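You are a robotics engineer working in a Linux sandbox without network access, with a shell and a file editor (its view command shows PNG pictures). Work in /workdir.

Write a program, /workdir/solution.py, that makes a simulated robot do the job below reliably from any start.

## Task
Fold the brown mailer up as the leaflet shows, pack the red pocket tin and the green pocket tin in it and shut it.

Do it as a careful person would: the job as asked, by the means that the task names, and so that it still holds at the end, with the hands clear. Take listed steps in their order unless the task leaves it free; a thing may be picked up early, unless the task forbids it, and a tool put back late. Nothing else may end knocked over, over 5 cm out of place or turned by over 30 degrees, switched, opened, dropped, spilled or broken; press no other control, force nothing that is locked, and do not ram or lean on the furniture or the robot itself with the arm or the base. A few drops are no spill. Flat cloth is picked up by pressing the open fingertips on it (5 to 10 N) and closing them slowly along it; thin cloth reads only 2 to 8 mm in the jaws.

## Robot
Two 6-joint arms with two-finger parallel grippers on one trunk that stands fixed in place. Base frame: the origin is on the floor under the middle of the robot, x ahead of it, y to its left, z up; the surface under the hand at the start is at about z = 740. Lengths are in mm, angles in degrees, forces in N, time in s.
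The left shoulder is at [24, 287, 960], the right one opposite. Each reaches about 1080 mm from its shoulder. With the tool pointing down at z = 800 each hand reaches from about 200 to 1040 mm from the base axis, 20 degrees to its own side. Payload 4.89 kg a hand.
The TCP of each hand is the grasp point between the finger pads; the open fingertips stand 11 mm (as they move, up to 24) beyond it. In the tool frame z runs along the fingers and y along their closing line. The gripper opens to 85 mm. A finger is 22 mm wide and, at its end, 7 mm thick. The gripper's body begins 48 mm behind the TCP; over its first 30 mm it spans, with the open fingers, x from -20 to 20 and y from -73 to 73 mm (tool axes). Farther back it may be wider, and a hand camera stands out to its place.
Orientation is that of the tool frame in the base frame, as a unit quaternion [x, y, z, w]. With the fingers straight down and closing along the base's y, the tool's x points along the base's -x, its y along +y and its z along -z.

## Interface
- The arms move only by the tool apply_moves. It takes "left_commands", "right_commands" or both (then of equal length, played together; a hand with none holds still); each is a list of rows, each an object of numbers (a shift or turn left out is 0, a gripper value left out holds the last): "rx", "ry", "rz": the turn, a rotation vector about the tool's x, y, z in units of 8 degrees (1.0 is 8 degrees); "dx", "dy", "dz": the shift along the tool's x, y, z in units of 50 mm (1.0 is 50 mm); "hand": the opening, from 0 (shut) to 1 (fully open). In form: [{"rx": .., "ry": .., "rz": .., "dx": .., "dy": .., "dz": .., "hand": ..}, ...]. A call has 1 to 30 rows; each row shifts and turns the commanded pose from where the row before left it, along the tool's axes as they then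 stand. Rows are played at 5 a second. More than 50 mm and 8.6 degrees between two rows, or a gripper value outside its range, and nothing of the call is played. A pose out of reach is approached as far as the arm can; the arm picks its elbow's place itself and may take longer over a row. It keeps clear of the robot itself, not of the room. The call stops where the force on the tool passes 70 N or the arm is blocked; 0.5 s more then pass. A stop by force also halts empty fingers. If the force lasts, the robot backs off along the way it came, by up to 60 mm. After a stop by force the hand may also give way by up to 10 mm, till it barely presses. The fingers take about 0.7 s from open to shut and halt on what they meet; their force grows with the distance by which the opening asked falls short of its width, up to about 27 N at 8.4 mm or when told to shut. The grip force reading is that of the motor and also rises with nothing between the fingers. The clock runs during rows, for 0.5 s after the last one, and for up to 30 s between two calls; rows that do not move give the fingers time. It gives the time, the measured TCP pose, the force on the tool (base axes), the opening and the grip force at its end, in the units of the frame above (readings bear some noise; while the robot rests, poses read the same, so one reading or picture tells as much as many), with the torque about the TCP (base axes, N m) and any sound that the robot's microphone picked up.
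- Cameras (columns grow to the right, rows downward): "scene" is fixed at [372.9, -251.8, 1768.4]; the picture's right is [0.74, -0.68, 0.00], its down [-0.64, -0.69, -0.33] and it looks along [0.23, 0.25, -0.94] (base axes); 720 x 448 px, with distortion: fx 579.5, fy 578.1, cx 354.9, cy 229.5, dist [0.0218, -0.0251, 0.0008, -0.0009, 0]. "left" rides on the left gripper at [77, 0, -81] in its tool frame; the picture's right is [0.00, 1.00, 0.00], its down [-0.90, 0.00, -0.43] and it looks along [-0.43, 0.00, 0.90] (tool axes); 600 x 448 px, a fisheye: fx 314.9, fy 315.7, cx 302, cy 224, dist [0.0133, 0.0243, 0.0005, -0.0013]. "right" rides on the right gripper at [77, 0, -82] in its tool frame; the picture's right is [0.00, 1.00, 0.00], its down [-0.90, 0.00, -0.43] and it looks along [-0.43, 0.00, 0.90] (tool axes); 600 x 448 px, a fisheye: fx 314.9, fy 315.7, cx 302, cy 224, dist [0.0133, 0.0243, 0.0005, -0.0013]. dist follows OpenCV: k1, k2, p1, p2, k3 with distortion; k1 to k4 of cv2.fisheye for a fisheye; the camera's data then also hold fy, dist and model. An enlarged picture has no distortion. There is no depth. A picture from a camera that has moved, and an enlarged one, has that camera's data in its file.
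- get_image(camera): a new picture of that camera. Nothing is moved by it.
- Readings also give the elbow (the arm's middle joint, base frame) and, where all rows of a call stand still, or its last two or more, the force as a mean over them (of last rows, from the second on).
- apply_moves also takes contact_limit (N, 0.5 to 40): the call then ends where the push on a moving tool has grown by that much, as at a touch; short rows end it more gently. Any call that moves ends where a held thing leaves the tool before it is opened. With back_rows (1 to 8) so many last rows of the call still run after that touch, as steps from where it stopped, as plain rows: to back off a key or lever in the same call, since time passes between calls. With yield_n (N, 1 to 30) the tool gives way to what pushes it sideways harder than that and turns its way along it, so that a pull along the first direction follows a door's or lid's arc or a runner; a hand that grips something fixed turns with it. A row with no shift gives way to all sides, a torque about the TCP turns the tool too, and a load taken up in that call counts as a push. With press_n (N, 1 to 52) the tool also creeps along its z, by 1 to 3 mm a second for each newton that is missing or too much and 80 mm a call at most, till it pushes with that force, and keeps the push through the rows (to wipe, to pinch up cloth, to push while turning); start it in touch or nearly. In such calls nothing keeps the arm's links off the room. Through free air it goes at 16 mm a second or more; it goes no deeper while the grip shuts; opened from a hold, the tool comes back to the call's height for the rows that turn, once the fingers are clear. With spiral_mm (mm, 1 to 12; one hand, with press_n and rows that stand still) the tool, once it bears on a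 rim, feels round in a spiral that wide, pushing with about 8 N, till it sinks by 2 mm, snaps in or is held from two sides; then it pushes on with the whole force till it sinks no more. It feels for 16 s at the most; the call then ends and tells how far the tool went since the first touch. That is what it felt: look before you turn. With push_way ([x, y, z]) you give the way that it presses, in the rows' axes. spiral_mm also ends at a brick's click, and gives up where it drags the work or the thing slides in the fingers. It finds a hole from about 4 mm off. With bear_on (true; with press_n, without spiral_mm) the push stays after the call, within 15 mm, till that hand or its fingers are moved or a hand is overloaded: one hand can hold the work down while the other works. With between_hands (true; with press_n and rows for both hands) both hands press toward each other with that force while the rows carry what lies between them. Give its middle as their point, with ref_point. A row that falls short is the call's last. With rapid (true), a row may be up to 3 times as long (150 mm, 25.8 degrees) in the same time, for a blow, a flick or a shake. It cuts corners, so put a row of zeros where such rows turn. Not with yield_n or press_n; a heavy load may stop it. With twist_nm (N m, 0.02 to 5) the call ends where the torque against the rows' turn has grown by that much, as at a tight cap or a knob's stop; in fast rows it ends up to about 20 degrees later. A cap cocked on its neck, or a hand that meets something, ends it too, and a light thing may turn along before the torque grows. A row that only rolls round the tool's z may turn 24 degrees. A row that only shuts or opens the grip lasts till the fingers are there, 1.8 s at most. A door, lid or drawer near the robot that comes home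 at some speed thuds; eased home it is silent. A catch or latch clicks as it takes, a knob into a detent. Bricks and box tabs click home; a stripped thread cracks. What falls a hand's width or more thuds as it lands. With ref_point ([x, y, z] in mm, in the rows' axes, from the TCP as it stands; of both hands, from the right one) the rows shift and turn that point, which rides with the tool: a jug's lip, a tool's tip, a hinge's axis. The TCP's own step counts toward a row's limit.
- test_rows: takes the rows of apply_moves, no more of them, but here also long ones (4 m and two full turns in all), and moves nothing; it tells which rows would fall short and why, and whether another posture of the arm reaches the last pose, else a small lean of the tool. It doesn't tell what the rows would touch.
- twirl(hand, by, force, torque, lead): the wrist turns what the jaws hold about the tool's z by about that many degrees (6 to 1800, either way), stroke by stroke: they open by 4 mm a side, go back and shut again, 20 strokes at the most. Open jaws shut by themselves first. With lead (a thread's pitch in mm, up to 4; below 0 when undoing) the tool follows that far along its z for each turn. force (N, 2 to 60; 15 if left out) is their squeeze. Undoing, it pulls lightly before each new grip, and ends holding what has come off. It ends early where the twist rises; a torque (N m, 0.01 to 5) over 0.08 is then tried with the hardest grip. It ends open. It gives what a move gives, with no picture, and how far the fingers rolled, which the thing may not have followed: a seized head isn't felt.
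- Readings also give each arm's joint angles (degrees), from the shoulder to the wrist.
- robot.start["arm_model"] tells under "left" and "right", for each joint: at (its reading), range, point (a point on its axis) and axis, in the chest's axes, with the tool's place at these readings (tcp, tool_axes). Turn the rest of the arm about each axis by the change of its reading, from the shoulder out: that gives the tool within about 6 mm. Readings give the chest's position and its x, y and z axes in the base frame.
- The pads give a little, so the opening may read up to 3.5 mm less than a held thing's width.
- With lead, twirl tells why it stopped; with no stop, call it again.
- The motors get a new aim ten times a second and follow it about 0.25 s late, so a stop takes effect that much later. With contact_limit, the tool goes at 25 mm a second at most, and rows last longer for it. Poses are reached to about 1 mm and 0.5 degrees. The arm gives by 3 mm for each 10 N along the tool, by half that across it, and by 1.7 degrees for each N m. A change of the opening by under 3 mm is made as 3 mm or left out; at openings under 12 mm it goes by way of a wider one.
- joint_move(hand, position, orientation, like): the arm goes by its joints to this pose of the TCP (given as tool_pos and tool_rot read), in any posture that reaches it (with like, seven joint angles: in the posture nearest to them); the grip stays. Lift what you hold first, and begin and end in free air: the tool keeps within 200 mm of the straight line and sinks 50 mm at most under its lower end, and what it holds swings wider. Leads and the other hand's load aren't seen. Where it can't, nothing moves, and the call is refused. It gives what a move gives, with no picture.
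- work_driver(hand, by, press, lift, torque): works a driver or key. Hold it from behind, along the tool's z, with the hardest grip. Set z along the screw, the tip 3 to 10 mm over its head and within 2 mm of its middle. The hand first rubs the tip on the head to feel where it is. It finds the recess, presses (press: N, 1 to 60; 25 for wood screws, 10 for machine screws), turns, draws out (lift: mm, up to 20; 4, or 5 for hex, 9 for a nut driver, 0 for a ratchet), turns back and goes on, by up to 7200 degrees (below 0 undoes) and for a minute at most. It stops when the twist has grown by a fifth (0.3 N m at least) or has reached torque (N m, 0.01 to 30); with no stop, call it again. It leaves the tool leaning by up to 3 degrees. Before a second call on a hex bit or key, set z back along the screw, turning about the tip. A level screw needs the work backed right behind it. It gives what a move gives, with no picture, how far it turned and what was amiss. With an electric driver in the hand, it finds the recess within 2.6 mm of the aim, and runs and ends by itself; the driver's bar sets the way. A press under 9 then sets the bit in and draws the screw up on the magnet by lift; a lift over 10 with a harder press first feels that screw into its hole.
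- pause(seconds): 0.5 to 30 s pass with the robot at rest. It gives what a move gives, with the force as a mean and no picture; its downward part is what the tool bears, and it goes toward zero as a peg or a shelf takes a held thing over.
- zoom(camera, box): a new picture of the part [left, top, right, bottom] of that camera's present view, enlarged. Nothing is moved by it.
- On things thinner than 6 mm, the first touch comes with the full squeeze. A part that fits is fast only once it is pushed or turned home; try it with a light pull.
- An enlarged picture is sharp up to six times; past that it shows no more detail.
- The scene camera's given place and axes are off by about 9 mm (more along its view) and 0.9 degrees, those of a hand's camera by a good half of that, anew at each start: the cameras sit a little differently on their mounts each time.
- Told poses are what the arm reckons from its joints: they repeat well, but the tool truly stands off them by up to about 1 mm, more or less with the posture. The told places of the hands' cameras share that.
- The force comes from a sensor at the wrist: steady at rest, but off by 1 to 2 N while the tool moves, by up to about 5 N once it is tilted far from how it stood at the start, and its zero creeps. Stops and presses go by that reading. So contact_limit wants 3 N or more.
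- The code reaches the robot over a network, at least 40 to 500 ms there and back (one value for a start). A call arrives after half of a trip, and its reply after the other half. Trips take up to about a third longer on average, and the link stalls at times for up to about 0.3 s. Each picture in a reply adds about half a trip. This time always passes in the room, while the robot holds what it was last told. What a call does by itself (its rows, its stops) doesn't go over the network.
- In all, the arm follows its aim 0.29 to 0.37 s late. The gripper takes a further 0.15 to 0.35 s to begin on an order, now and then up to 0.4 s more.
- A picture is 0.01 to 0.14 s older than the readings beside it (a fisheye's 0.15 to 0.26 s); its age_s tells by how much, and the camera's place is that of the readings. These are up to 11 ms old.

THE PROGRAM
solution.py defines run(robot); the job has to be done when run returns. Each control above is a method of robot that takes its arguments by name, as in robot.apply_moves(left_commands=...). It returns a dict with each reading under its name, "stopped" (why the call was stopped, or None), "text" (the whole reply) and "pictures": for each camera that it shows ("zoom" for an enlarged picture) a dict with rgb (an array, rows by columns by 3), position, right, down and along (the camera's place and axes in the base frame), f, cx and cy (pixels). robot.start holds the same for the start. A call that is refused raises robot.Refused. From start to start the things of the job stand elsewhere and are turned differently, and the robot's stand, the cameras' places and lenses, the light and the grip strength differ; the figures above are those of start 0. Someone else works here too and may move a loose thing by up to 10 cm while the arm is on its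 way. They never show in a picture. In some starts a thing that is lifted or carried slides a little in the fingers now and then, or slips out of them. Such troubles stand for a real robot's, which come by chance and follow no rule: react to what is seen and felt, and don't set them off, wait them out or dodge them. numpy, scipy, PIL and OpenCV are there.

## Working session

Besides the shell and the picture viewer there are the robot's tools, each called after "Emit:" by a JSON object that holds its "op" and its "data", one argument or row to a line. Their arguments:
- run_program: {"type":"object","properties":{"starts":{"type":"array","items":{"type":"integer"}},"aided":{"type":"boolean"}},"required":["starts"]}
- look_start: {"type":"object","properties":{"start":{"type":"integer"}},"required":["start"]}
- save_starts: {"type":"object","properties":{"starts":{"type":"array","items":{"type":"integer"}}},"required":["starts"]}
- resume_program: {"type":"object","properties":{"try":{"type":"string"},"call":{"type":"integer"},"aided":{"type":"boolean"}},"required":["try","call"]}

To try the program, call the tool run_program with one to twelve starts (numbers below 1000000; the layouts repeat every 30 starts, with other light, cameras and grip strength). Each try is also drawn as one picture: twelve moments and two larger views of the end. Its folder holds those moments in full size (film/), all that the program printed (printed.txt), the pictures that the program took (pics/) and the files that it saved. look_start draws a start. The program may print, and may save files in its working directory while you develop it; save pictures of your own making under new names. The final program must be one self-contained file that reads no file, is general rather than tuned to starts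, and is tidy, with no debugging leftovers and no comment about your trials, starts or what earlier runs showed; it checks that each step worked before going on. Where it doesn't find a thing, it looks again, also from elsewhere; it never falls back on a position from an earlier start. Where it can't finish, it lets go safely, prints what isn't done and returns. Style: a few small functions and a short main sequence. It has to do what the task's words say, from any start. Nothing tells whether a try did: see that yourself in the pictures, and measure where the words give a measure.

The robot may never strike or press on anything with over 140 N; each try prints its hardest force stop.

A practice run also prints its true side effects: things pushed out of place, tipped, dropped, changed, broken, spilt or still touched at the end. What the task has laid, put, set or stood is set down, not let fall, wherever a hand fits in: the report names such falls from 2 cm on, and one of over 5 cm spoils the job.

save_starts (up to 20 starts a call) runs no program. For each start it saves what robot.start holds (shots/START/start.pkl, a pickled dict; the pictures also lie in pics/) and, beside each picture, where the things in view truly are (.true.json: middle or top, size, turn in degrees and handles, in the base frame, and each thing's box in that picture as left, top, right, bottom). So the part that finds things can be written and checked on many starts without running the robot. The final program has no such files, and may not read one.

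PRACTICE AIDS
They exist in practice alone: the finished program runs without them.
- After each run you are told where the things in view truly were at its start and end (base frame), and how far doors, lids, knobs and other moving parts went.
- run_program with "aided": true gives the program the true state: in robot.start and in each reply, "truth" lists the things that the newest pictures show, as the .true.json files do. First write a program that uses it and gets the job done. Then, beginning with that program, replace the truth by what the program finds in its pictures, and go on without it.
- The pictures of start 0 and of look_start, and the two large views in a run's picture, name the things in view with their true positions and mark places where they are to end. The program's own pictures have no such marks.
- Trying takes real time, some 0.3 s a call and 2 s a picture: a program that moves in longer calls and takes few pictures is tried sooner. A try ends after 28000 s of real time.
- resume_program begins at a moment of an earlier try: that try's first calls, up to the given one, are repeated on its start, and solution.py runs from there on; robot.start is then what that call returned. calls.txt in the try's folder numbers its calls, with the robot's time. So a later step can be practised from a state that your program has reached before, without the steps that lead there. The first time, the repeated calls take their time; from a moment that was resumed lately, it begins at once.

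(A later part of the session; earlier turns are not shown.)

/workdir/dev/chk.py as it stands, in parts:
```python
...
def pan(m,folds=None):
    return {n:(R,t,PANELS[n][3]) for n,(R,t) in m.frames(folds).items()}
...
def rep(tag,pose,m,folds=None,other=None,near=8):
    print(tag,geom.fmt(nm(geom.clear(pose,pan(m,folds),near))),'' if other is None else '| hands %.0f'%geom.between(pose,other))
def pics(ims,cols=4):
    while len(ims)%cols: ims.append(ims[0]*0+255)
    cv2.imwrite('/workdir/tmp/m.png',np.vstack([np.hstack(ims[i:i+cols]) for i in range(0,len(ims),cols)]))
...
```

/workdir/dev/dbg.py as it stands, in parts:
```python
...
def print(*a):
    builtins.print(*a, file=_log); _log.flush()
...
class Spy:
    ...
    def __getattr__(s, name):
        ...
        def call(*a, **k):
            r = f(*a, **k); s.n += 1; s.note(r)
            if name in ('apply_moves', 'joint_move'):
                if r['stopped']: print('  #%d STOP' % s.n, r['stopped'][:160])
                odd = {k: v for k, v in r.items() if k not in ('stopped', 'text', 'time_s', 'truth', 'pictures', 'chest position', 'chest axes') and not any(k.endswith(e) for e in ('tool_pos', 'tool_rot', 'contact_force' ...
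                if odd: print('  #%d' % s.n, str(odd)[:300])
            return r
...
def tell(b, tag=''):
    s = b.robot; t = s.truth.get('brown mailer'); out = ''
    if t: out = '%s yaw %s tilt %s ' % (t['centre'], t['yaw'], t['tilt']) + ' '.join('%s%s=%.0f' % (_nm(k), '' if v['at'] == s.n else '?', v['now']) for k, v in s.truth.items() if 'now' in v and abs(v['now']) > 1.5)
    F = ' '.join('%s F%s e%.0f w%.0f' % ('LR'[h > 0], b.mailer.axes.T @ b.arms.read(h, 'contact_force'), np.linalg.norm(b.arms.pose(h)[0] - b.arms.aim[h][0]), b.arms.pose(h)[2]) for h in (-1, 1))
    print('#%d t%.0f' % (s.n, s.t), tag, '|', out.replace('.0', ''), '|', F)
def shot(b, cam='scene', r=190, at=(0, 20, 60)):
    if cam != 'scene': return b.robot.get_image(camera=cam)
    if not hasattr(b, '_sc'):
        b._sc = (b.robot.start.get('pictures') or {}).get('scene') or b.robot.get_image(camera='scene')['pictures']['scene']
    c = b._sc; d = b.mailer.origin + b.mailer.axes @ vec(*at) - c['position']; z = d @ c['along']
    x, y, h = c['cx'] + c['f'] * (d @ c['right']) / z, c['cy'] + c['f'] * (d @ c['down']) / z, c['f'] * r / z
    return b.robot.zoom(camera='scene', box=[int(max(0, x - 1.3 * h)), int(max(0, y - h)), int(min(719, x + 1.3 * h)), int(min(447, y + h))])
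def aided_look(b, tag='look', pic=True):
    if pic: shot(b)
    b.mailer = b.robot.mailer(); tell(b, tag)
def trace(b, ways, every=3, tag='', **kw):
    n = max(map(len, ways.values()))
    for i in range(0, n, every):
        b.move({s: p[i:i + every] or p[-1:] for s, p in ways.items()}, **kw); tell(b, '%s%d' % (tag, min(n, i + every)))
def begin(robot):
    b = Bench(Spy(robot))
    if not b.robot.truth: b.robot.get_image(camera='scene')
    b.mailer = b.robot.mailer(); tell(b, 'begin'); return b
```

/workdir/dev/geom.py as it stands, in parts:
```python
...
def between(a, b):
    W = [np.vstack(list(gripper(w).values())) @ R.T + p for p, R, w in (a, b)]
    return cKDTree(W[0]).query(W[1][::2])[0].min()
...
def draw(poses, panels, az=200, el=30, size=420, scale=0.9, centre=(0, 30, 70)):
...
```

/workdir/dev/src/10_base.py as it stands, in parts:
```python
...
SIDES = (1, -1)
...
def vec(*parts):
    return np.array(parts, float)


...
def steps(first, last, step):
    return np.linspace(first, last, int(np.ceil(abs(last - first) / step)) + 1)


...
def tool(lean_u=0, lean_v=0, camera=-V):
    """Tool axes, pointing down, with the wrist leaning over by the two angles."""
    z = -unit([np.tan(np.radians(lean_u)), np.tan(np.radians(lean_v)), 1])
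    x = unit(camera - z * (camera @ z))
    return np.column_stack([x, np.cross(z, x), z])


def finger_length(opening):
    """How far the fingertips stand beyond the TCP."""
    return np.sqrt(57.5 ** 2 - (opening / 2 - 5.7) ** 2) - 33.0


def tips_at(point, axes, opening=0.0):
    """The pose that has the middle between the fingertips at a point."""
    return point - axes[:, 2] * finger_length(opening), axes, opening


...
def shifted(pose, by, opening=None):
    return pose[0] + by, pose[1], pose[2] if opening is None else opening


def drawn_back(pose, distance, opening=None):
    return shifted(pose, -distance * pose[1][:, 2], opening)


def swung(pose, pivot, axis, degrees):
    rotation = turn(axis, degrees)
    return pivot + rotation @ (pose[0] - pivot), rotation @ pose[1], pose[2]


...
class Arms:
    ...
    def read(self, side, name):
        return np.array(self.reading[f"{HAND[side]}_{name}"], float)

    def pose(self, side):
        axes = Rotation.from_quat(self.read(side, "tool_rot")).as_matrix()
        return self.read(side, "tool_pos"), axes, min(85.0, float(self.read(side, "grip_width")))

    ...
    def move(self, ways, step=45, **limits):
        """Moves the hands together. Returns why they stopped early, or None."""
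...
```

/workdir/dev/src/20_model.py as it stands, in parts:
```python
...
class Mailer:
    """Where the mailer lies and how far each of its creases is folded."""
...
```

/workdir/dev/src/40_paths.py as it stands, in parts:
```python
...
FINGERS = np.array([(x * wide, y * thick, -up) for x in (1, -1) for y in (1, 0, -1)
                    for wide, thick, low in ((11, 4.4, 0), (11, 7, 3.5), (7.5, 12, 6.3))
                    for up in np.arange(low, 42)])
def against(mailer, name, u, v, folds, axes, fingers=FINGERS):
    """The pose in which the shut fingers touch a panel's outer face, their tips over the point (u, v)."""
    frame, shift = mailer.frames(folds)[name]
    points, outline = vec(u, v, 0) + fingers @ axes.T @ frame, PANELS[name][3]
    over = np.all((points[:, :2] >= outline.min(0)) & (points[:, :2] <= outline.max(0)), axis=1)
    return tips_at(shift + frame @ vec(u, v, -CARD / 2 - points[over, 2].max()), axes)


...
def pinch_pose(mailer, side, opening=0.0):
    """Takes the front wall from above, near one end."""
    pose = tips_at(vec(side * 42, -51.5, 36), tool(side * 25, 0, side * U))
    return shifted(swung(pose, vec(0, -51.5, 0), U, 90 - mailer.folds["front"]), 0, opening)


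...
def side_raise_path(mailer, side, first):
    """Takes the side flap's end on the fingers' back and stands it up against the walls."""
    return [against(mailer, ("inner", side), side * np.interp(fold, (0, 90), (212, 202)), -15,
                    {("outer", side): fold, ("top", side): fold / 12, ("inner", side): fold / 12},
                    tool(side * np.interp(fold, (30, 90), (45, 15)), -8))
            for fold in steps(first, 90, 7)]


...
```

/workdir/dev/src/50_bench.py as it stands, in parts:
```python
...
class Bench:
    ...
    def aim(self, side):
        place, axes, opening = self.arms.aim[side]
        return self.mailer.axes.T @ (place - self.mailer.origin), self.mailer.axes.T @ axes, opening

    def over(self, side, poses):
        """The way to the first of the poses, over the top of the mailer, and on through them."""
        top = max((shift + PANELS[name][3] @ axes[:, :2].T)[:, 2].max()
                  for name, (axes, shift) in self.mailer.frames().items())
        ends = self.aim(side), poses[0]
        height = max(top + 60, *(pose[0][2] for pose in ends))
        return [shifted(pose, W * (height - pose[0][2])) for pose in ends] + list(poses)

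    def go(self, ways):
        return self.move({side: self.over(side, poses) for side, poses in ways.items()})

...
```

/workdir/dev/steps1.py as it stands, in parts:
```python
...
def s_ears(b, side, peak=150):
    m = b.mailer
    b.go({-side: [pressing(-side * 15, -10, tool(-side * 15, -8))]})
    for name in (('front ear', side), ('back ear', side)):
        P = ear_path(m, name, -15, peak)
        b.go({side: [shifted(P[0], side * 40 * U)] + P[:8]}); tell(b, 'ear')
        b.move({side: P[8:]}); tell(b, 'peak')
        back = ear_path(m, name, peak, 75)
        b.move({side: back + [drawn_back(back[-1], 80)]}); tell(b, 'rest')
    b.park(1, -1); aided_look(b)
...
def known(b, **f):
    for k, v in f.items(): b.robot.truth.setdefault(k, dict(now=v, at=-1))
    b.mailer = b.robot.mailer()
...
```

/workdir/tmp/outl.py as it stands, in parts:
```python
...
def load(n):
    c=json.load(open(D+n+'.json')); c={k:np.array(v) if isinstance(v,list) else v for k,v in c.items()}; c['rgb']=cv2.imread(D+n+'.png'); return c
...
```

```bash
cd /workdir; cat runs/015_start9/log.txt | cut -c1-220 | head -40; echo; cat runs/016_start9/log.txt | cut -c1-220 | head -40; python3 - <<'E'
import json
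t=json.load(open('/workdir/shots/9/pics/000_scene.true.json'))
for x in (t if isinstance(t,list) else t.get('things',t))[:8]: print(x)
E
```

```text
#0 t0 begin | [554, -14, 741] yaw -87 tilt 0  | L F[0. 0. 0.] e0 w85 R F[0. 0. 0.] e0 w85
  #1 {"left joints allow a turn about the tool's z of": [170.0, -170.0], "right joints allow a turn about the tool's z of": [180.0, -160.0]}
  #2 {"left joints allow a turn about the tool's z of": [190.0, -150.0], "right joints allow a turn about the tool's z of": [140.0, -200.0]}
#2 t6 held | [554, -14, 741] yaw -87 tilt 0  | L F[-2.4 -4.4 14.8] e5 w0 R F[0.6 0.6 0. ] e0 w0
  #3 {"right joints allow a turn about the tool's z of": [140.0, -200.0]}
#3 t8 front4 | [555, -15, 744] yaw -87 tilt 3 front=9 back=3 | L F[-0.9 -2.2 14.8] e6 w0 R F[ 2.2 -2.5 -2.3] e1 w0
  #4 {"right joints allow a turn about the tool's z of": [140.0, -200.0]}
#4 t10 front8 | [558, -16, 747] yaw -86 tilt 6 front=29 back=6 | L F[ 0.5  1.6 15.7] e7 w0 R F[ 1.9 -4.7 -1.5] e2 w0
  #5 {"right joints allow a turn about the tool's z of": [140.0, -200.0]}
#5 t12 front12 | [559, -16, 744] yaw -85 tilt 3 front=62 back=3 | L F[ 1.   2.6 13.9] e6 w0 R F[ 2.4 -3.4 -1.7] e1 w0
  #6 {"right joints allow a turn about the tool's z of": [140.0, -200.0]}
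#6 t14 front16 | [559, -16, 742] yaw -85 tilt 0 front=93 | L F[ 1.9  3.6 12. ] e6 w0 R F[ 1.1 -3.  -0.8] e1 w0
  #7 {"right joints allow a turn about the tool's z of": [150.0, -200.0]}
#7 t16 front20 | [559, -16, 741] yaw -85 tilt 0 front=122 | L F[ 1.4  3.1 11.8] e6 w0 R F[ 0.8 -1.7  2.6] e2 w0
  #8 {"right joints allow a turn about the tool's z of": [150.0, -200.0]}
#8 t18 front23 | [559, -16, 741] yaw -85 tilt 0 FEr=-10 front=140 FEl=-10 | L F[ 1.8  3.8 11.5] e6 w0 R F[ 0.3 -4.5  8.3] e5 w0
  #9 {"right joints allow a turn about the tool's z of": [150.0, -200.0]}
#9 t19 ret2 | [559, -16, 741] yaw -85 tilt 0 FEr=-6 front=137 FEl=-6 | L F[ 1.2  3.8 10.6] e6 w0 R F[-0.  -0.5  3.1] e2 w0
  #10 {"right joints allow a turn about the tool's z of": [150.0, -200.0]}
#10 t21 ret4 | [559, -16, 741] yaw -85 tilt 0 front=123 | L F[ 1.3  3.5 11.2] e6 w0 R F[ 1.3 -0.7 -0.4] e0 w0
  #11 {"right joints allow a turn about the tool's z of": [150.0, -200.0]}
#11 t22 ret6 | [559, -16, 741] yaw -85 tilt 0 front=108 | L F[ 1.1  3.3 11.5] e6 w0 R F[0.6 0.1 0. ] e0 w0
  #12 {"right joints allow a turn about the tool's z of": [140.0, -200.0]}
#12 t24 ret8 | [559, -16, 741] yaw -85 tilt 0 front=94 | L F[ 1.4  3.5 11. ] e6 w0 R F[ 0.8  0.7 -0.7] e0 w0
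  #13 {"right joints allow a turn about the tool's z of": [140.0, -200.0]}
#13 t25 ret10 | [559, -16, 741] yaw -85 tilt 0 front=80 | L F[ 1.3  3.1 11.6] e6 w0 R F[ 0.5  0.6 -0.5] e1 w0
  #14 {"right joints allow a turn about the tool's z of": [140.0, -200.0]}
#14 t27 ret12 | [559, -16, 741] yaw -85 tilt 0 front=75 | L F[ 1.3  2.7 11.7] e6 w0 R F[ 0.9  0.8 -0.5] e1 w0
  #15 {"right joints allow a turn about the tool's z of": [140.0, -200.0]}
#15 t28 ret13 | [559, -16, 741] yaw -85 tilt 0 front=75 | L F[ 1.   2.5 11.6] e6 w0 R F[0.8 1.1 0.1] e1 w0
  #16 {"right joints allow a turn about the tool's z of": [140.0, -200.0]}
  #17 {"left joints allow a turn about the tool's z of": [170.0, -170.0], "right joints allow a turn about the tool's z of": [180.0, -170.0]}
#18 t33 look | [557, -16, 742] yaw -85 tilt 0 front?=75 | L F[0.8 0.8 0.4] e1 w0 R F[-0.4 -0.6  0.2] e1 w0
  #19 {"left joints allow a turn about the tool's z of": [110.0, -230.0]}
#19 t40 pinched | [557, -16, 742] yaw -85 tilt 0 front=75 | L F[ 1.2 -0.8 -0.9] e0 w3 R F[-0.2  0.1  0.1] e1 w0
  #20 {"left joints allow a turn about the tool's z of": [110.0, -240.0]}
#20 t41 moved | [616, -11, 743] yaw -85 tilt 1 front=75 | L F[ 0.8 -2.4 -1.3] e1 w3 R F[0.  0.  0.3] e0 w0
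  #21 {"left joints allow a turn about the tool's z of": [100.0, -240.0], "right joints allow a turn about the tool's z of": [180.0, -160.0]}
#22 t45 rolled | [616, -7, 775] yaw -85 tilt 14 innL=4 topL=6 outL=3 front=75 | L F[ 2.3 -2.7  0. ] e1 w3 R F[0.1 0.5 0.2] e1 w0
  #23 {"right joints allow a turn about the tool's z of": [170.0, -170.0]}

#0 t0 begin | [554, -14, 741] yaw -87 tilt 0  | L F[0. 0. 0.] e0 w85 R F[0. 0. 0.] e0 w85
#3 t9 front 30 | [557, -15, 744] yaw -87 tilt 3 front=20 back=3 | L F[-3.3 -3.2 22.7] e9 w0 R F[ 3.4 -4.6 -2.8] e2 w0
#4 t13 front | [558, -15, 741] yaw -86 tilt 0 front=135 | L F[-2.  -2.2 20.6] e8 w0 R F[ 0.2 -2.5  2.5] e2 w0
#5 t15 peak | [558, -15, 741] yaw -86 tilt 0 FEr=-24 front=146 FEl=-24 | L F[-1.9 -1.2 20. ] e8 w0 R F[ 2.  -7.7 13.4] e7 w0
#6 t19 rest | [558, -15, 741] yaw -86 tilt 0 FEr=-11 front=79 FEl=-11 | L F[-2.4 -1.5 20.1] e8 w0 R F[ 0.8  1.2 -1.2] e0 w0
#7 t23 look | [558, -15, 741] yaw -86 tilt 0 FEr=-11 front?=79 FEl=-11 | L F[ 1.1 -0.1 -0.3] e1 w0 R F[-0.1  0.   0.2] e1 w0
#9 t31 moved | [617, -11, 743] yaw -86 tilt 1 FEr=-11 front=78 FEl=-11 | L F[ 0.7 -2.5 -1.9] e1 w3 R F[-0.  -0.1  0. ] e1 w0
#11 t37 under | [617, -7, 773] yaw -86 tilt 14 FEr=-11 innL=3 topL=3 outL=6 front=78 FEl=-11 | L F[ 0.8 -2.3 -1.9] e1 w3 R F[2.7 0.6 3.3] e1 w0
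#12 t39 down | [617, -10, 755] yaw -86 tilt 14 FEr=-11 front=93 winR=4 FEl=-11 | L F[ 0.5 -1.7 -1.3] e1 w3 R F[1.9 1.8 2.7] e1 w0
#14 t41 free | [617, -10, 755] yaw -86 tilt 14 FEr=-11 front=79 winR=3 FEl=-11 | L F[ 1.8 -1.3 -1.6] e0 w30 R F[2.3 1.6 3. ] e1 w0
#15 t46 held | [618, -9, 741] yaw -85 tilt 0 FEr?=-11 front=78 winR=23 FEl=-11 back=11 lid=7 | L F[ 0.9 -1.1 16.6] e8 w0 R F[1.7 2.8 2.8] e1 w0
#16 t48 lift6 | [618, -9, 741] yaw -85 tilt 0 FEr?=-11 front=78 winR=7 FEl=-11 back=28 lid=11 | L F[-0.8 -1.7 17.5] e8 w0 R F[ 1.8  1.9 -1.7] e1 w0
#17 t51 lift12 | [618, -9, 741] yaw -85 tilt 0 FEr?=-11 front=78 winR=7 FEl=-11 back=58 lid=10 | L F[-0.7 -1.3 17.2] e8 w0 R F[ 1.   1.6 -1.4] e1 w0
#18 t53 lift17 | [618, -9, 741] yaw -85 tilt 0 FEr?=-11 front=78 winR=7 FEl=-11 back=82 lid=10 | L F[-0.8 -1.8 17.7] e8 w0 R F[ 0.6  1.7 -0.4] e1 w0
#19 t58 rest | [618, -9, 741] yaw -85 tilt 0 FEr?=-11 front=78 winR=7 FEl=-11 back=36 | L F[-0.5 -1.7 18.2] e8 w0 R F[ 0.5  0.8 -0.1] e2 w0
#21 t63 look | [618, -9, 741] yaw -85 tilt 0 FEr=-11 front?=78 winR=7 FEl=-11 back?=36 | L F[0.5 1.1 0.4] e0 w0 R F[0.  0.3 0.3] e1 w0
#22 t68 held | [618, -9, 742] yaw -85 tilt 0 FEr?=-11 front=78 winR=7 FEl=-11 back=35 | L F[ 3.6 -5.4 21.9] e9 w0 R F[ 0.3  1.1 -0.4] e2 w0
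#23 t70 back5 | [618, -9, 743] yaw -85 tilt 1 FEr?=-11 front=78 winR=7 FEl=-11 back=50 lid=2 | L F[ 2.5 -7.8 22.8] e9 w0 R F[ 0.6  1.6 -0.8] e1 w0
#24 t72 back10 | [618, -9, 746] yaw -85 tilt 2 FEr?=-11 front=78 winR=7 FEl=-11 back=72 lid=5 | L F[ 2.8 -7.5 22.4] e9 w0 R F[ 0.4  1.9 -0.9] e1 w0
#25 t74 back15 | [618, -9, 745] yaw -85 tilt 2 FEr?=-11 outL=2 front=78 winR=7 FEl=-11 back=96 lid=7 | L F[ 3.4 -6.9 22.2] e9 w0 R F[ 0.6  1.8 -0.2] e2 w0
#26 t76 back20 | [618, -9, 742] yaw -85 tilt 0 FEr=-11 front=78 winR=7 FEl=-11 back=120 lid=7 | L F[ 3.  -7.3 22.2] e9 w0 R F[0.4 1.1 0.3] e2 w0
#27 t79 back25 | [618, -9, 742] yaw -85 tilt 0 FEr?=-11 front=78 winR=7 FEl=-11 back=122 lid=2 | L F[ 3.7 -7.4 23.1] e9 w0 R F[0.9 1.2 1.3] e1 w0
#28 t81 back30 | [617, -9, 742] yaw -86 tilt 0 FEr?=-11 BEl=-2 BEr=-2 front=78 winR=7 FEl=-11 back=137 | L F[ 2.6 -6.9 22.6] e9 w0 R F[-1.1  4.3  5.1] e4 w0
#29 t83 back33 | [616, -9, 741] yaw -86 tilt 0 FEr?=-11 BEl=-9 BEr=-9 front=78 winR=7 FEl=-11 back=142 | L F[ 2.9 -6.9 22.3] e9 w0 R F[-2.3 10.5 17.9] e11 w0
#31 t90 rest | [615, -8, 742] yaw -86 tilt 0 FEr?=-11 BEl=-6 BEr=-6 front=78 winR=7 FEl=-11 back=80 | L F[ 2.6 -5.5 22.6] e9 w0 R F[ 0.1  1.  -0.4] e1 w0
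#33 t96 look | [615, -8, 741] yaw -86 tilt 0 FEr=-11 BEl=-6 BEr=-6 front?=78 winR=7 FEl=-11 back?=80 | L F[1.3 1.2 0.8] e1 w0 R F[ 0.2 -0.  -0.1] e1 w0
{'name': 'brown mailer', 'centre': [554.0, -14.0, 741.0], 'size': [176.0, 103.0, 3.0], 'yaw': -87.0, 'tilt': 0, 'foot_top_z': [740.0, 743.0], 'box': [324, 230, 416, 288]}
{'name': 'red pocket tin', 'centre': [617.0, 267.0, 749.0], 'size': [54.0, 54.0, 18.0], 'yaw': 150.0, 'tilt': 0, 'foot_top_z': [740.0, 758.0], 'box': [215, 220, 244, 246]}
{'name': 'brown mailer inside', 'top': [558.0, -14.0, 743.0], 'size': [132.0, 76.0], 'yaw': -87.0}
{'name': 'green pocket tin', 'centre': [742.0, -205.0, 749.0], 'size': [54.0, 54.0, 18.0], 'yaw': -35.0, 'tilt': 0, 'foot_top_z': [740.0, 758.0], 'box': [444, 151, 471, 177]}
{'name': 'brown mailer right inner wall', 'centre': [562.0, -203.0, 741.0], 'handles': [[563.0, -226.0, 741.0]], 'moves': 'turns', 'axis': [-1.0, -0.04, 0.0], 'pivot': [561.0, -172.0, 741.0], 'now': -0.0, 'shut_open': [90.0, 0.0], 'box': [444, 227, 480, 276]}
{'name': 'brown mailer right wall top', 'centre': [561.0, -169.0, 741.0], 'moves': 'turns', 'axis': [-1.0, -0.04, 0.0], 'pivot': [561.0, -166.0, 741.0], 'now': -0.0, 'shut_open': [90.0, 0.0], 'box': [442, 228, 450, 276]}
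{'name': 'brown mailer right outer wall', 'centre': [559.0, -134.0, 741.0], 'moves': 'turns', 'axis': [-1.0, -0.04, 0.0], 'pivot': [558.0, -103.0, 741.0], 'now': -0.0, 'shut_open': [90.0, 0.0], 'box': [410, 226, 448, 281]}
{'name': 'brown mailer right front ear', 'centre': [477.0, -125.0, 741.0], 'handles': [[482.0, -142.0, 741.0]], 'moves': 'turns', 'axis': [-1.0, -0.04, 0.0], 'pivot': [474.0, -103.0, 741.0], 'now': -0.0, 'shut_open': [90.0, 0.0], 'box': [415, 280, 440, 311]}
```

```bash
cd /workdir; cat runs/017_start9/log.txt | cut -c1-240; echo; cat runs/018_start9/log.txt | cut -c1-240
```

```text
#0 t97 begin | [615, -8, 741] yaw -86 tilt 0 winR=7 BEl=-6 BEr=-6 FEl=-11 FEr=-11 | L F[1.1 0.8 1.1] e0 w0 R F[0.1 0.3 0. ] e0 w0
#2 t107 ear | [616, -8, 741] yaw -86 tilt 0 winR=7 BEl=-6 BEr=-6 FEl=-11 FEr=64 front=83 back=79 | L F[-1.1 -4.8 21.6] e9 w0 R F[ 1.7 -0.1 -0.8] e1 w0
#3 t109 peak | [616, -8, 741] yaw -86 tilt 0 winR=7 BEl=-6 BEr=-6 FEl=-11 FEr=147 front=72 back=79 | L F[-1.3 -4.9 21.4] e9 w0 R F[1.6 1.6 0.1] e1 w0
#4 t112 rest | [616, -8, 741] yaw -86 tilt 0 winR=7 BEl=-6 BEr?=-6 FEl=-11 FEr=77 front=70 back=79 | L F[-0.3 -5.1 21.6] e9 w0 R F[ 0.9  1.1 -0.2] e1 w0
#5 t118 ear | [616, -8, 741] yaw -86 tilt 0 winR=7 BEl=-6 BEr=65 FEl=-11 FEr=77 front=70 back=90 | L F[-1.7 -5.3 22.1] e9 w0 R F[1.8 1.8 0. ] e1 w0
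#6 t121 peak | [616, -8, 741] yaw -86 tilt 0 winR=7 BEl=-6 BEr=141 FEl=-11 FEr=77 front=70 back=73 | L F[-1.6 -5.2 22.2] e9 w0 R F[ 1.6  0.4 -0.2] e1 w0
#7 t125 rest | [616, -8, 741] yaw -86 tilt 0 winR=7 BEl=-6 BEr=74 FEl=-11 FEr=77 front=70 back=72 | L F[-1.5 -5.3 21.5] e9 w0 R F[ 0.6  0.8 -0.6] e1 w0
#10 t130 look | [616, -8, 741] yaw -86 tilt 0 winR=7 BEl=-6 BEr=74 FEl=-11 FEr=77 front?=70 back?=72 | L F[ 0.6 -0.2  1.1] e1 w0 R F[ 0.1  0.2 -0.1] e0 w0
#12 t141 ear | [616, -8, 741] yaw -86 tilt 0 winR?=7 BEl=-6 BEr=74 FEl=63 FEr=77 front=81 back=72 | L F[ 0.7 -3.7 -2.1] e1 w0 R F[ 1.5 -4.7 22.2] e9 w0
#13 t144 peak | [616, -8, 741] yaw -86 tilt 0 winR?=7 BEl=-6 BEr=74 FEl=149 FEr=77 front=71 back=72 | L F[ 0.4 -3.4 -1.3] e1 w0 R F[ 1.6 -4.9 22.4] e9 w0
#14 t148 rest | [616, -8, 741] yaw -86 tilt 0 winR?=7 BEl=-6 BEr=74 FEl=78 FEr=77 front=68 back=72 | L F[ 1.2 -2.5 -2.3] e1 w0 R F[ 2.  -4.5 22.6] e9 w0
#15 t153 ear | [616, -8, 741] yaw -86 tilt 0 winR?=7 BEl=62 BEr=74 FEl=78 FEr=77 front=68 back=84 | L F[ 0.5 -1.9 -2.6] e2 w0 R F[ 1.6 -4.4 22.2] e9 w0
#16 t155 peak | [616, -8, 741] yaw -86 tilt 0 winR?=7 BEl=148 BEr=74 FEl=78 FEr=77 front=68 back=69 | L F[ 0.5 -3.3 -1.4] e2 w0 R F[ 1.6 -4.1 22.4] e9 w0
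#17 t158 rest | [616, -8, 741] yaw -86 tilt 0 winR?=7 BEl=78 BEr=74 FEl=78 FEr=77 front=68 back=66 | L F[ 1.7 -3.4 -2. ] e1 w0 R F[ 2.9 -3.8 21.4] e9 w0
#19 t163 look | [616, -8, 741] yaw -86 tilt 0 winR=7 BEl=78 BEr=74 FEl=78 FEr=77 front?=68 back?=66 | L F[1.1 0.7 0.5] e2 w0 R F[ 0.3 -0.1  0.3] e1 w0
#21 t172 pinched | [617, -7, 742] yaw -86 tilt 0 winR?=7 BEl=78 BEr=74 FEl=78 FEr=77 front=88 back=67 | L F[ 1.  -2.  -0.6] e1 w3 R F[0.2 0.1 0. ] e1 w0
#23 t177 under | [617, -6, 756] yaw -86 tilt 9 winR?=7 BEl=78 BEr=74 FEl=78 FEr=77 outL=8 front=89 back=67 | L F[ 2.1 -1.7 -1.8] e1 w3 R F[ 1.1  0.9 -0.3] e1 w0
#24 t179 down | [617, -7, 742] yaw -86 tilt 0 winR?=7 innR=5 topR=5 BEl=78 BEr=74 FEl=78 FEr=77 outR=10 front=89 back=67 | L F[-1.2 -2.5  4.4] e2 w3 R F[ 1.5  0.8 -0.3] e1 w0
#25 t181 raise4 | [618, -7, 742] yaw -86 tilt 0 winR?=7 innR=12 topR=13 BEl=78 BEr=74 FEl=78 FEr=78 outR=25 front=88 back=67 | L F[ 0.4 -3.   4.4] e2 w3 R F[ 1.8  0.6 -1.1] e1 w0
#26 t182 raise8 | [618, -7, 742] yaw -86 tilt 0 winR=7 innR=9 topR=10 BEl=78 BEr=74 FEl=78 FEr=86 outR=58 front=88 back=67 | L F[1.4 0.2 3.7] e2 w3 R F[ 1.5  0.7 -0.4] e1 w0
#27 t184 raise12 | [618, -7, 742] yaw -86 tilt 0 winR=7 innR=7 topR=8 BEl=78 BEr=89 FEl=78 FEr=89 outR=89 front=88 back=67 | L F[1.6 0.3 3.8] e2 w3 R F[1.5 0.3 0.3] e2 w0
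#29 t187 roll4 | [618, -7, 742] yaw -86 tilt 0 winR=7 innR=14 topR=30 BEl=78 BEr=90 FEl=78 FEr=90 outR=90 front=89 back=67 | L F[ 0.9 -0.6  4.4] e2 w3 R F[ 2.5 -0.5  1. ] e2 w46
#30 t189 roll8 | [618, -7, 741] yaw -86 tilt 0 winR=7 innR=34 topR=54 BEl=78 BEr=90 FEl=78 FEr=90 outR=90 front=89 back=67 | L F[ 1.6 -0.5  4.3] e2 w3 R F[ 1.6 -0.1  2.1] e1 w46
#31 t191 roll12 | [617, -7, 742] yaw -86 tilt 0 winR=7 innR=62 topR=72 BEl=78 BEr=88 FEl=78 FEr=89 outR=88 front=89 back=67 | L F[ 0.1 -0.9  1.4] e1 w3 R F[-0.1 -0.2  1.8] e2 w46
#32 t194 roll16 | [617, -8, 742] yaw -86 tilt 0 winR=7 innR=73 topR=71 BEl=78 BEr=88 FEl=78 FEr=89 outR=88 front=89 back=67 | L F[ 2.4 -1.7  4.9] e1 w3 R F[-1.   0.2  0.2] e2 w40
#33 t195 roll20 | [617, -8, 742] yaw -86 tilt 0 winR=7 innR=90 topR=69 BEl=78 BEr=89 FEl=78 FEr=89 outR=89 front=89 back=67 | L F[ 1.7 -1.5  5. ] e1 w3 R F[-1.3 -0.5  1.1] e1 w25
#34 t197 roll24 | [617, -8, 742] yaw -86 tilt 0 winR=7 innR=108 topR=67 BEl=78 BEr=90 FEl=78 FEr=89 outR=90 front=89 back=67 | L F[ 4.3 -1.8  5.3] e2 w3 R F[-3.2  0.1 -0.1] e1 w13
#35 t199 roll25 | [617, -8, 742] yaw -86 tilt 0 winR=7 innR=117 topR=62 BEl=78 BEr=90 FEl=78 FEr=90 outR=90 front=89 back=66 | L F[ 3.6 -1.4  4.5] e1 w3 R F[-0.3 -0.4  0. ] e2 w9
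#37 t202 off | [617, -8, 742] yaw -86 tilt 0 winR=7 innR=65 topR=39 BEl=78 BEr=74 FEl=78 FEr=85 outR=51 front=89 back=66 | L F[ 2.5 -1.5  4.4] e1 w3 R F[ 0.7 -0.  -0.8] e2 w40
#40 t209 look | [617, -8, 741] yaw -86 tilt 0 winR=7 innR=65 topR=39 BEl=78 BEr=74 FEl=78 FEr=78 outR=51 front?=79 back?=66 | L F[ 0.6  0.4 -0.3] e1 w0 R F[ 0.4 -0.3  0.3] e1 w0

#0 t163 begin | [616, -8, 741] yaw -86 tilt 0 winR=7 FEl=78 BEl=78 BEr=74 FEr=77 | L F[1.1 0.2 0.2] e0 w0 R F[ 0.3 -0.1  0.3] e0 w0
#2 t172 pinched | [616, -8, 742] yaw -86 tilt 0 winR?=7 FEl=78 BEl=78 BEr=74 FEr=77 front=90 back=67 | L F[ 1.6 -1.5 -0.5] e1 w3 R F[ 0.3 -0.   0.3] e0 w0
#3 t179 nudged | [615, -8, 742] yaw -86 tilt 1 winR=7 FEl=78 BEl=78 BEr?=74 FEr=77 front=91 back=93 lid=6 | L F[ 0.7 -1.4 -2.1] e1 w3 R F[0.  1.6 0.5] e1 w0
#4 t182 rest | [616, -8, 742] yaw -86 tilt 0 winR=7 FEl=78 BEl=78 BEr=74 FEr=77 front=90 back=79 | L F[ 0.4 -1.1 -1.2] e1 w3 R F[ 0.2  1.2 -0.6] e1 w0
#8 t194 raised | [616, -7, 742] yaw -86 tilt 0 innR=8 winR=7 topR=18 FEl=78 BEl=78 BEr=87 FEr=89 outR=84 front=90 back=74 | L F[ 1.7 -0.7  3.9] e4 w3 R F[1.4 0.  0.7] e2 w0
#9 t197 roll | [616, -8, 742] yaw -86 tilt 0 innR=30 winR=7 topR=55 FEl=78 BEl=78 BEr=91 FEr=89 outR=89 front=90 back=74 | L F[-0.1 -1.5  6.8] e4 w3 R F[0.6 0.5 1.7] e3 w46
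#10 t199 roll4 | [616, -7, 741] yaw -86 tilt 0 innR=64 winR=7 topR=67 FEl=78 BEl=78 BEr=91 FEr=89 outR=88 front=90 back=74 | L F[-0.6 -1.   5.2] e4 w3 R F[0.1 0.3 1.9] e3 w46
#11 t202 roll8 | [616, -7, 742] yaw -86 tilt 0 innR=83 winR=7 topR=62 FEl=78 BEl=78 BEr=91 FEr=89 outR=89 front=90 back=74 | L F[ 0.2 -1.2  5. ] e4 w3 R F[ 2.6 -0.5  1.4] e2 w37
  #12 STOP stopped in row 4 (right hand): the held thing left the tool; the commanded pose is now the measured one
  #12 {'stopped in row 4 (right hand)': 'the held thing left the tool; the commanded pose is now the measured one'}
#12 t204 roll12 | [616, -8, 742] yaw -86 tilt 0 innR=98 winR=7 topR=57 FEl=78 BEl=78 BEr=89 FEr=89 outR=89 front=90 back=74 | L F[ 2.1 -0.9  1.2] e0 w3 R F[-1.2  0.4  0.1] e0 w27
  #13 STOP stopped in row 4 (right hand): the held thing left the tool; the commanded pose is now the measured one
  #13 {'stopped in row 4 (right hand)': 'the held thing left the tool; the commanded pose is now the measured one'}
#13 t208 roll16 | [615, -9, 742] yaw -86 tilt 0 innR=121 winR=7 topR=49 FEl=78 BEl=78 BEr=90 FEr=90 outR=90 front=90 back=75 | L F[ 2.2 -1.2  0.3] e0 w3 R F[-1.   0.8  0. ] e0 w15
#14 t210 roll17 | [615, -9, 742] yaw -86 tilt 0 innR=123 winR=7 topR=56 FEl=78 BEl=78 BEr=90 FEr=90 outR=90 front=90 back=75 | L F[-0.  -2.1 -0.2] e1 w3 R F[2.5 0.8 1.7] e1 w9
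#15 t211 push1 | [615, -9, 742] yaw -86 tilt 0 innR=123 winR=7 topR=57 FEl=78 BEl=78 BEr=90 FEr=90 outR=90 front=90 back=75 | L F[-0.5 -1.8 -0.4] e1 w3 R F[ 2.3 -2.8 11.7] e4 w9
#16 t213 push2 | [615, -9, 742] yaw -86 tilt 0 innR=122 winR=7 topR=57 FEl=78 BEl=78 BEr=90 FEr=90 outR=90 front=90 back=75 | L F[-0.3 -0.8 -1.7] e1 w3 R F[ 2.8 -1.6 15.2] e7 w9
#17 t214 push3 | [615, -9, 742] yaw -86 tilt 0 innR=122 winR=7 topR=57 FEl=78 BEl=78 BEr=90 FEr=90 outR=90 front=90 back=76 | L F[ 0.1 -0.6 -1.4] e1 w3 R F[ 3.3 -3.7 22.1] e10 w9
#18 t215 push4 | [615, -8, 742] yaw -86 tilt 0 innR=122 winR=7 topR=58 FEl=78 BEl=78 BEr=90 FEr=90 outR=90 front=90 back=76 | L F[-0.5 -0.6 -1.7] e1 w3 R F[ 4.3 -5.9 30.3] e12 w9
#19 t216 push5 | [615, -8, 742] yaw -86 tilt 0 innR=122 winR=7 topR=58 FEl=78 BEl=78 BEr=90 FEr=90 outR=90 front=90 back=76 | L F[-0.3  0.4 -1.9] e1 w3 R F[ 5.3 -7.7 36.9] e15 w9
#22 t220 off | [615, -9, 742] yaw -86 tilt 0 innR=72 winR=7 topR=34 FEl=78 BEl=78 BEr=76 FEr=86 outR=51 front=90 back=76 | L F[ 0.6 -0.7 -1.5] e1 w3 R F[ 0.1  0.1 -0.5] e0 w40
#25 t226 look | [615, -9, 741] yaw -86 tilt 0 innR=72 winR=7 topR=34 FEl=78 BEl=78 BEr=76 FEr=78 outR=51 front?=79 back?=76 | L F[ 0.5  0.6 -0.1] e1 w0 R F[ 0.5 -0.2  0. ] e1 w0
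```

```bash
cd /workdir; cat > tmp/c1.py <<'E'
exec(open('/workdir/dev/chk.py').read())
F={'front':80,'back':70,'lid':0}
for s in SIDES: F.update({('front ear',s):78,('back ear',s):78})
F.update({('front ear',1):90,('back ear',1):90,('outer',1):90,('top',1):65,('inner',1):115})
m=Mailer(0,0,0,F)
wk=tips_at(vec(85,-14,26),tool(0,-15),13)
for lu,lv,v in((-40,0,25),(-30,5,28),(-45,0,25),(-50,0,20)):
    h=tips_at(vec(83,v,70),tool(lu,lv))
    rep(str((lu,lv,v)),h,m,None,wk)
rep('wk',wk,m)
h=tips_at(vec(83,25,70),tool(-40,0))
pics([geom.draw([wk,h],pan(m),az,20) for az in(180,120,270)],3)
E
python3 tmp/c1.py
```

```text
(-40, 0, 25) padP/innerR:1.6 padP/topR:1.9 padN/topR:2.8 padN/innerR:4.1 padP/back earR:7.0 padP/outerR:7.9 fol/innerR:7.9 | hands 1
(-30, 5, 28) padP/topR:1.5 padP/innerR:1.6 padN/topR:2.2 padN/innerR:3.4 padP/back earR:6.6 padP/outerR:7.2 padN/outerR:7.2 padN/back earR:7.4 fol/topR:8.0 | hands 1
(-45, 0, 25) padP/innerR:1.2 padP/topR:1.7 padN/topR:2.8 padN/innerR:4.1 padP/back earR:6.7 fol/innerR:7.5 padP/outerR:7.7 | hands 2
(-50, 0, 20) padP/innerR:0.9 padP/topR:1.5 padN/topR:2.8 padN/innerR:4.1 padP/back earR:7.1 fol/innerR:7.2 padP/outerR:7.5 fol/topR:7.8 | hands 7
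wk padN/outerR:1.8 fol/outerR:1.8 padP/innerR:2.1 fol/innerR:2.1 padN/topR:2.6 fol/topR:2.6 padP/topR:3.0 link/outerR:3.3 link/innerR:3.6 link/topR:4.1 padP/front earR:5.1 fol/front earR:5.1 padN/front earR:5.1 link/front earR:6.7 
```

View /workdir/tmp/m.png

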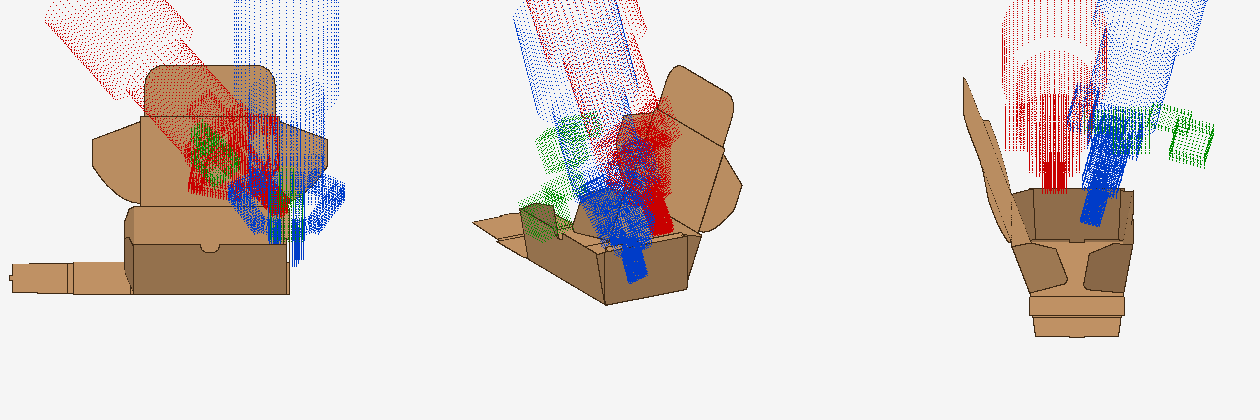

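```bash
cd /workdir; cat > tmp/c1.py <<'E'
exec(open('/workdir/dev/chk.py').read())
F={'front':80,'back':70,'lid':0}
for s in SIDES: F.update({('front ear',s):78,('back ear',s):78})
F.update({('front ear',1):90,('back ear',1):90,('outer',1):90,('top',1):65,('inner',1):115})
m=Mailer(0,0,0,F)
for wl in(-25,-32):
  wk=tips_at(vec(85,-10,26),tool(0,wl),13)
  for lu,lv,v in((-40,0,27),(-45,0,25),(-55,0,22)):
    h=tips_at(vec(83,v,70),tool(lu,lv))
    print(wl,lu,lv,v,geom.between(h,wk))
  rep('wk',wk,m)
E
python3 tmp/c1.py
python3 - <<'E'
import re
s=open('/workdir/dev/dbg.py').read()
s=s.replace("'pictures', 'chest position'","'pictures', 'stops so far', 'chest position'")
open('/workdir/dev/dbg.py','w').write(s)
E
cat dev/steps1.py - <<'E' | dev/b.sh
def roll2(m, side, lean=-30):
    axes, opening = tool(0, lean), 46
    inner_finger = FINGERS[side * (FINGERS @ axes[0]) <= 0]
    path = [against(m, ("inner", side), side * np.interp(fold, (15, 90), (202, 197)), -10,
                    {("outer", side): 90, ("top", side): fold / 2, ("inner", side): fold / 2}, axes, inner_finger)
            for fold in steps(15, 90, 12)]
    tips = [pose[0] + axes[:, 2] * finger_length(0) for pose in path] + [vec(side * 46, -10, w) for w in steps(60, 28, 8)]
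    path = [tips_at(point + U * side * opening / 2, axes, opening) for point in tips]
    return path + [tips_at(vec(side * min(85, 91 - gap / 2), -10, 28), axes, gap) for gap in [*steps(opening, 14, 3.3), 0]]
def run(robot):
    b = begin(robot); known(b, front=68, back=66); side = 1
    m = b.mailer; g = pinch_pose(m, -side)
    b.go({-side: [drawn_back(g, 50, 30), shifted(g, 0, 30), g]})
    g = swung(g, vec(0, -51.5, 0), U, m.folds['front'] - 90); b.move({-side: [g]}); aided_look(b, 'pinched', False); m = b.mailer
    g = b.aim(-side)
    P = side_raise_path(m, side, 15)
    b.move({-side: [swung(g, vec(-side * 88, 0, 0), V, -side * 9)], side: b.over(side, [shifted(P[0], side * 40 * U)])})
    b.move({side: [P[0]]}, step=20)
    b.move({-side: [shifted(g, -3 * W)]})
    b.move({side: P}); tell(b, 'raised')
    P = roll2(m, side)
    b.move({side: P[:8]}); tell(b, 'roll'); trace(b, {side: P[8:]}, 4, 'roll')
    b.move({-side: [shifted(g, 0, 30), drawn_back(g, 50, 30)]}); tell(b, 'unpinched')
    h = tips_at(vec(83, 25, 70), tool(-45, 0))
    b.move({-side: [drawn_back(h, 80), drawn_back(h, 15), h]}); tell(b, 'over'); shot(b)
    for d in (3, 6):
        b.move({-side: [shifted(h, -d * W)]}); tell(b, 'press%d' % d)
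    b.move({side: [shifted(P[-1], 0, 13)]}); tell(b, 'loose')
    for d in (9, 12, 15):
        b.move({-side: [shifted(h, -d * W)]}); tell(b, 'press%d' % d)
    b.move({side: [P[-1]]}); tell(b, 'clamp')
    b.move({side: [shifted(P[-1], 0, 35)]}); tell(b, 'open'); shot(b)
    b.move({-side: [h, drawn_back(h, 60)]}); tell(b, 'off'); shot(b)
E
```

```text
-25 -40 0 27 10.062258178652153
-25 -45 0 25 17.461023212438576
-25 -55 0 22 20.5117550007944
wk padN/outerR:1.8 fol/outerR:1.8 padP/innerR:2.1 fol/innerR:2.1 fol/topR:2.6 padN/topR:2.6 padP/topR:3.0 link/outerR:3.2 link/innerR:3.6 link/topR:4.0 padP/front earR:5.1 fol/front earR:5.1 padN/front earR:5.1 link/front earR:6.6 
-32 -40 0 27 11.631748726444123
-32 -45 0 25 18.96122042675238
-32 -55 0 22 24.081056790422245
wk padN/outerR:1.8 fol/outerR:1.8 padP/innerR:2.1 fol/innerR:2.1 fol/topR:2.6 padN/topR:2.7 padP/topR:3.1 link/outerR:3.2 link/innerR:3.5 link/topR:4.0 link/front:4.6 padP/front earR:5.1 fol/front earR:5.1 padN/front earR:5.1 link/front earR:6.5 
```

Emit:
{"op": "resume_program", "data": {
  "try": "017_start9",
  "call": 52,
  "aided": true
}}

```text
start 9: the program ran to its end; ended at 221 s after 27 calls; force stops 0; side effects: sample mailer right inner is still touched; picture: runs/020_start9/film.png
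truly, at the start (base frame, mm): brown mailer middle [554.0, -14.0, 741.0], turned -87.0 degrees; red pocket tin middle [617.0, 267.0, 749.0], turned 150.0 degrees; brown mailer inside top [558.0, -14.0, 743.0], turned -87.0 degrees; green pocket tin middle [742.0, -205.0, 749.0], turned -35.0 degrees; brown mailer right inner wall middle [562.0, -203.0, 741.0], turned to -0.0 degrees (shut 90.0, open 0.0); brown mailer right wall top middle [561.0, -169.0, 741.0], turned to -0.0 degrees (shut 90.0, open 0.0); brown mailer right outer wall middle [559.0, -134.0, 741.0], turned to -0.0 degrees (shut 90.0, open 0.0); brown mailer right front ear middle [477.0, -125.0, 741.0], turned to -0.0 degrees (shut 90.0, open 0.0); brown mailer left inner wall middle [546.0, 174.0, 741.0], turned to -0.0 degrees (shut 90.0, open 0.0); brown mailer left wall top middle [547.0, 140.0, 741.0], turned to -0.0 degrees (shut 90.0, open 0.0); brown mailer left back ear middle [631.0, 97.0, 741.0], turned to 0.0 degrees (shut 90.0, open 0.0); brown mailer right back ear middle [640.0, -118.0, 741.0], turned to 0.0 degrees (shut 90.0, open 0.0); brown mailer left lid wing middle [714.0, 93.0, 741.0], turned to 0.0 degrees (shut 90.0, open 0.0); brown mailer left outer wall middle [549.0, 106.0, 741.0], turned to -0.0 degrees (shut 90.0, open 0.0); brown mailer front wall middle [472.0, -18.0, 741.0], turned to -0.0 degrees (shut 90.0, open 0.0); brown mailer right lid wing middle [723.0, -107.0, 741.0], turned to 0.0 degrees (shut 90.0, open 0.0)
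truly, at the end (base frame, mm): brown mailer middle [615.0, -17.0, 741.0], turned -85.0 degrees; red pocket tin middle [617.0, 267.0, 749.0], turned 150.0 degrees; brown mailer inside top [619.0, -17.0, 743.0], turned -85.0 degrees; green pocket tin middle [742.0, -205.0, 749.0], turned -35.0 degrees; brown mailer right front ear middle [590.0, -105.0, 775.0], turned to 89.0 degrees (shut 90.0, open 0.0); brown mailer right inner wall middle [622.0, -86.0, 782.0], turned to 96.2 degrees (shut 90.0, open 0.0); brown mailer right wall top middle [623.0, -104.0, 807.0], turned to 54.5 degrees (shut 90.0, open 0.0); brown mailer right outer wall middle [624.0, -106.0, 773.0], turned to 88.0 degrees (shut 90.0, open 0.0); brown mailer right back ear middle [666.0, -98.0, 778.0], turned to 88.5 degrees (shut 90.0, open 0.0); brown mailer lid middle [713.0, -8.0, 845.0], turned to 0.5 degrees (shut 90.0, open 0.0); brown mailer front wall middle [559.0, -23.0, 772.0], turned to 81.2 degrees (shut 90.0, open 0.0); brown mailer back wall middle [679.0, -11.0, 770.0], turned to 65.6 degrees (shut 90.0, open 0.0); brown mailer right lid wing middle [720.0, -108.0, 845.0], turned to 6.7 degrees (shut 90.0, open 0.0); brown mailer tuck flap middle [743.0, -5.0, 916.0], turned to 1.0 degrees (shut 90.0, open 0.0); brown mailer left lid wing middle [703.0, 92.0, 845.0], turned to 0.9 degrees (shut 90.0, open 0.0); brown mailer left back ear middle [650.0, 76.0, 778.0], turned to 77.8 degrees (shut 90.0, open 0.0)
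truly, parts that move: brown mailer right inner wall turns from 90 (shut) to 0 (open) degrees: -0 at the start, -0 to 120.6 on the way, 96.2 at the end; brown mailer right wall top turns from 90 (shut) to 0 (open) degrees: -0 at the start, -0 to 71.8 on the way, 54.5 at the end; brown mailer right outer wall turns from 90 (shut) to 0 (open) degrees: -0 at the start, -0 to 90.4 on the way, 88 at the end; brown mailer right front ear turns from 90 (shut) to 0 (open) degrees: -0 at the start, -0 to 89.9 on the way, 89 at the end; brown mailer left inner wall turns from 90 (shut) to 0 (open) degrees: -0 at the start, -0 to 0.3 on the way, 0.3 at the end; brown mailer left wall top turns from 90 (shut) to 0 (open) degrees: -0 at the start, -0.3 to 0.4 on the way, 0.4 at the end; brown mailer left back ear turns from 90 (shut) to 0 (open) degrees: 0 at the start, 0 to 78 on the way, 77.8 at the end; brown mailer right back ear turns from 90 (shut) to 0 (open) degrees: 0 at the start, 0 to 90.5 on the way, 88.5 at the end
```

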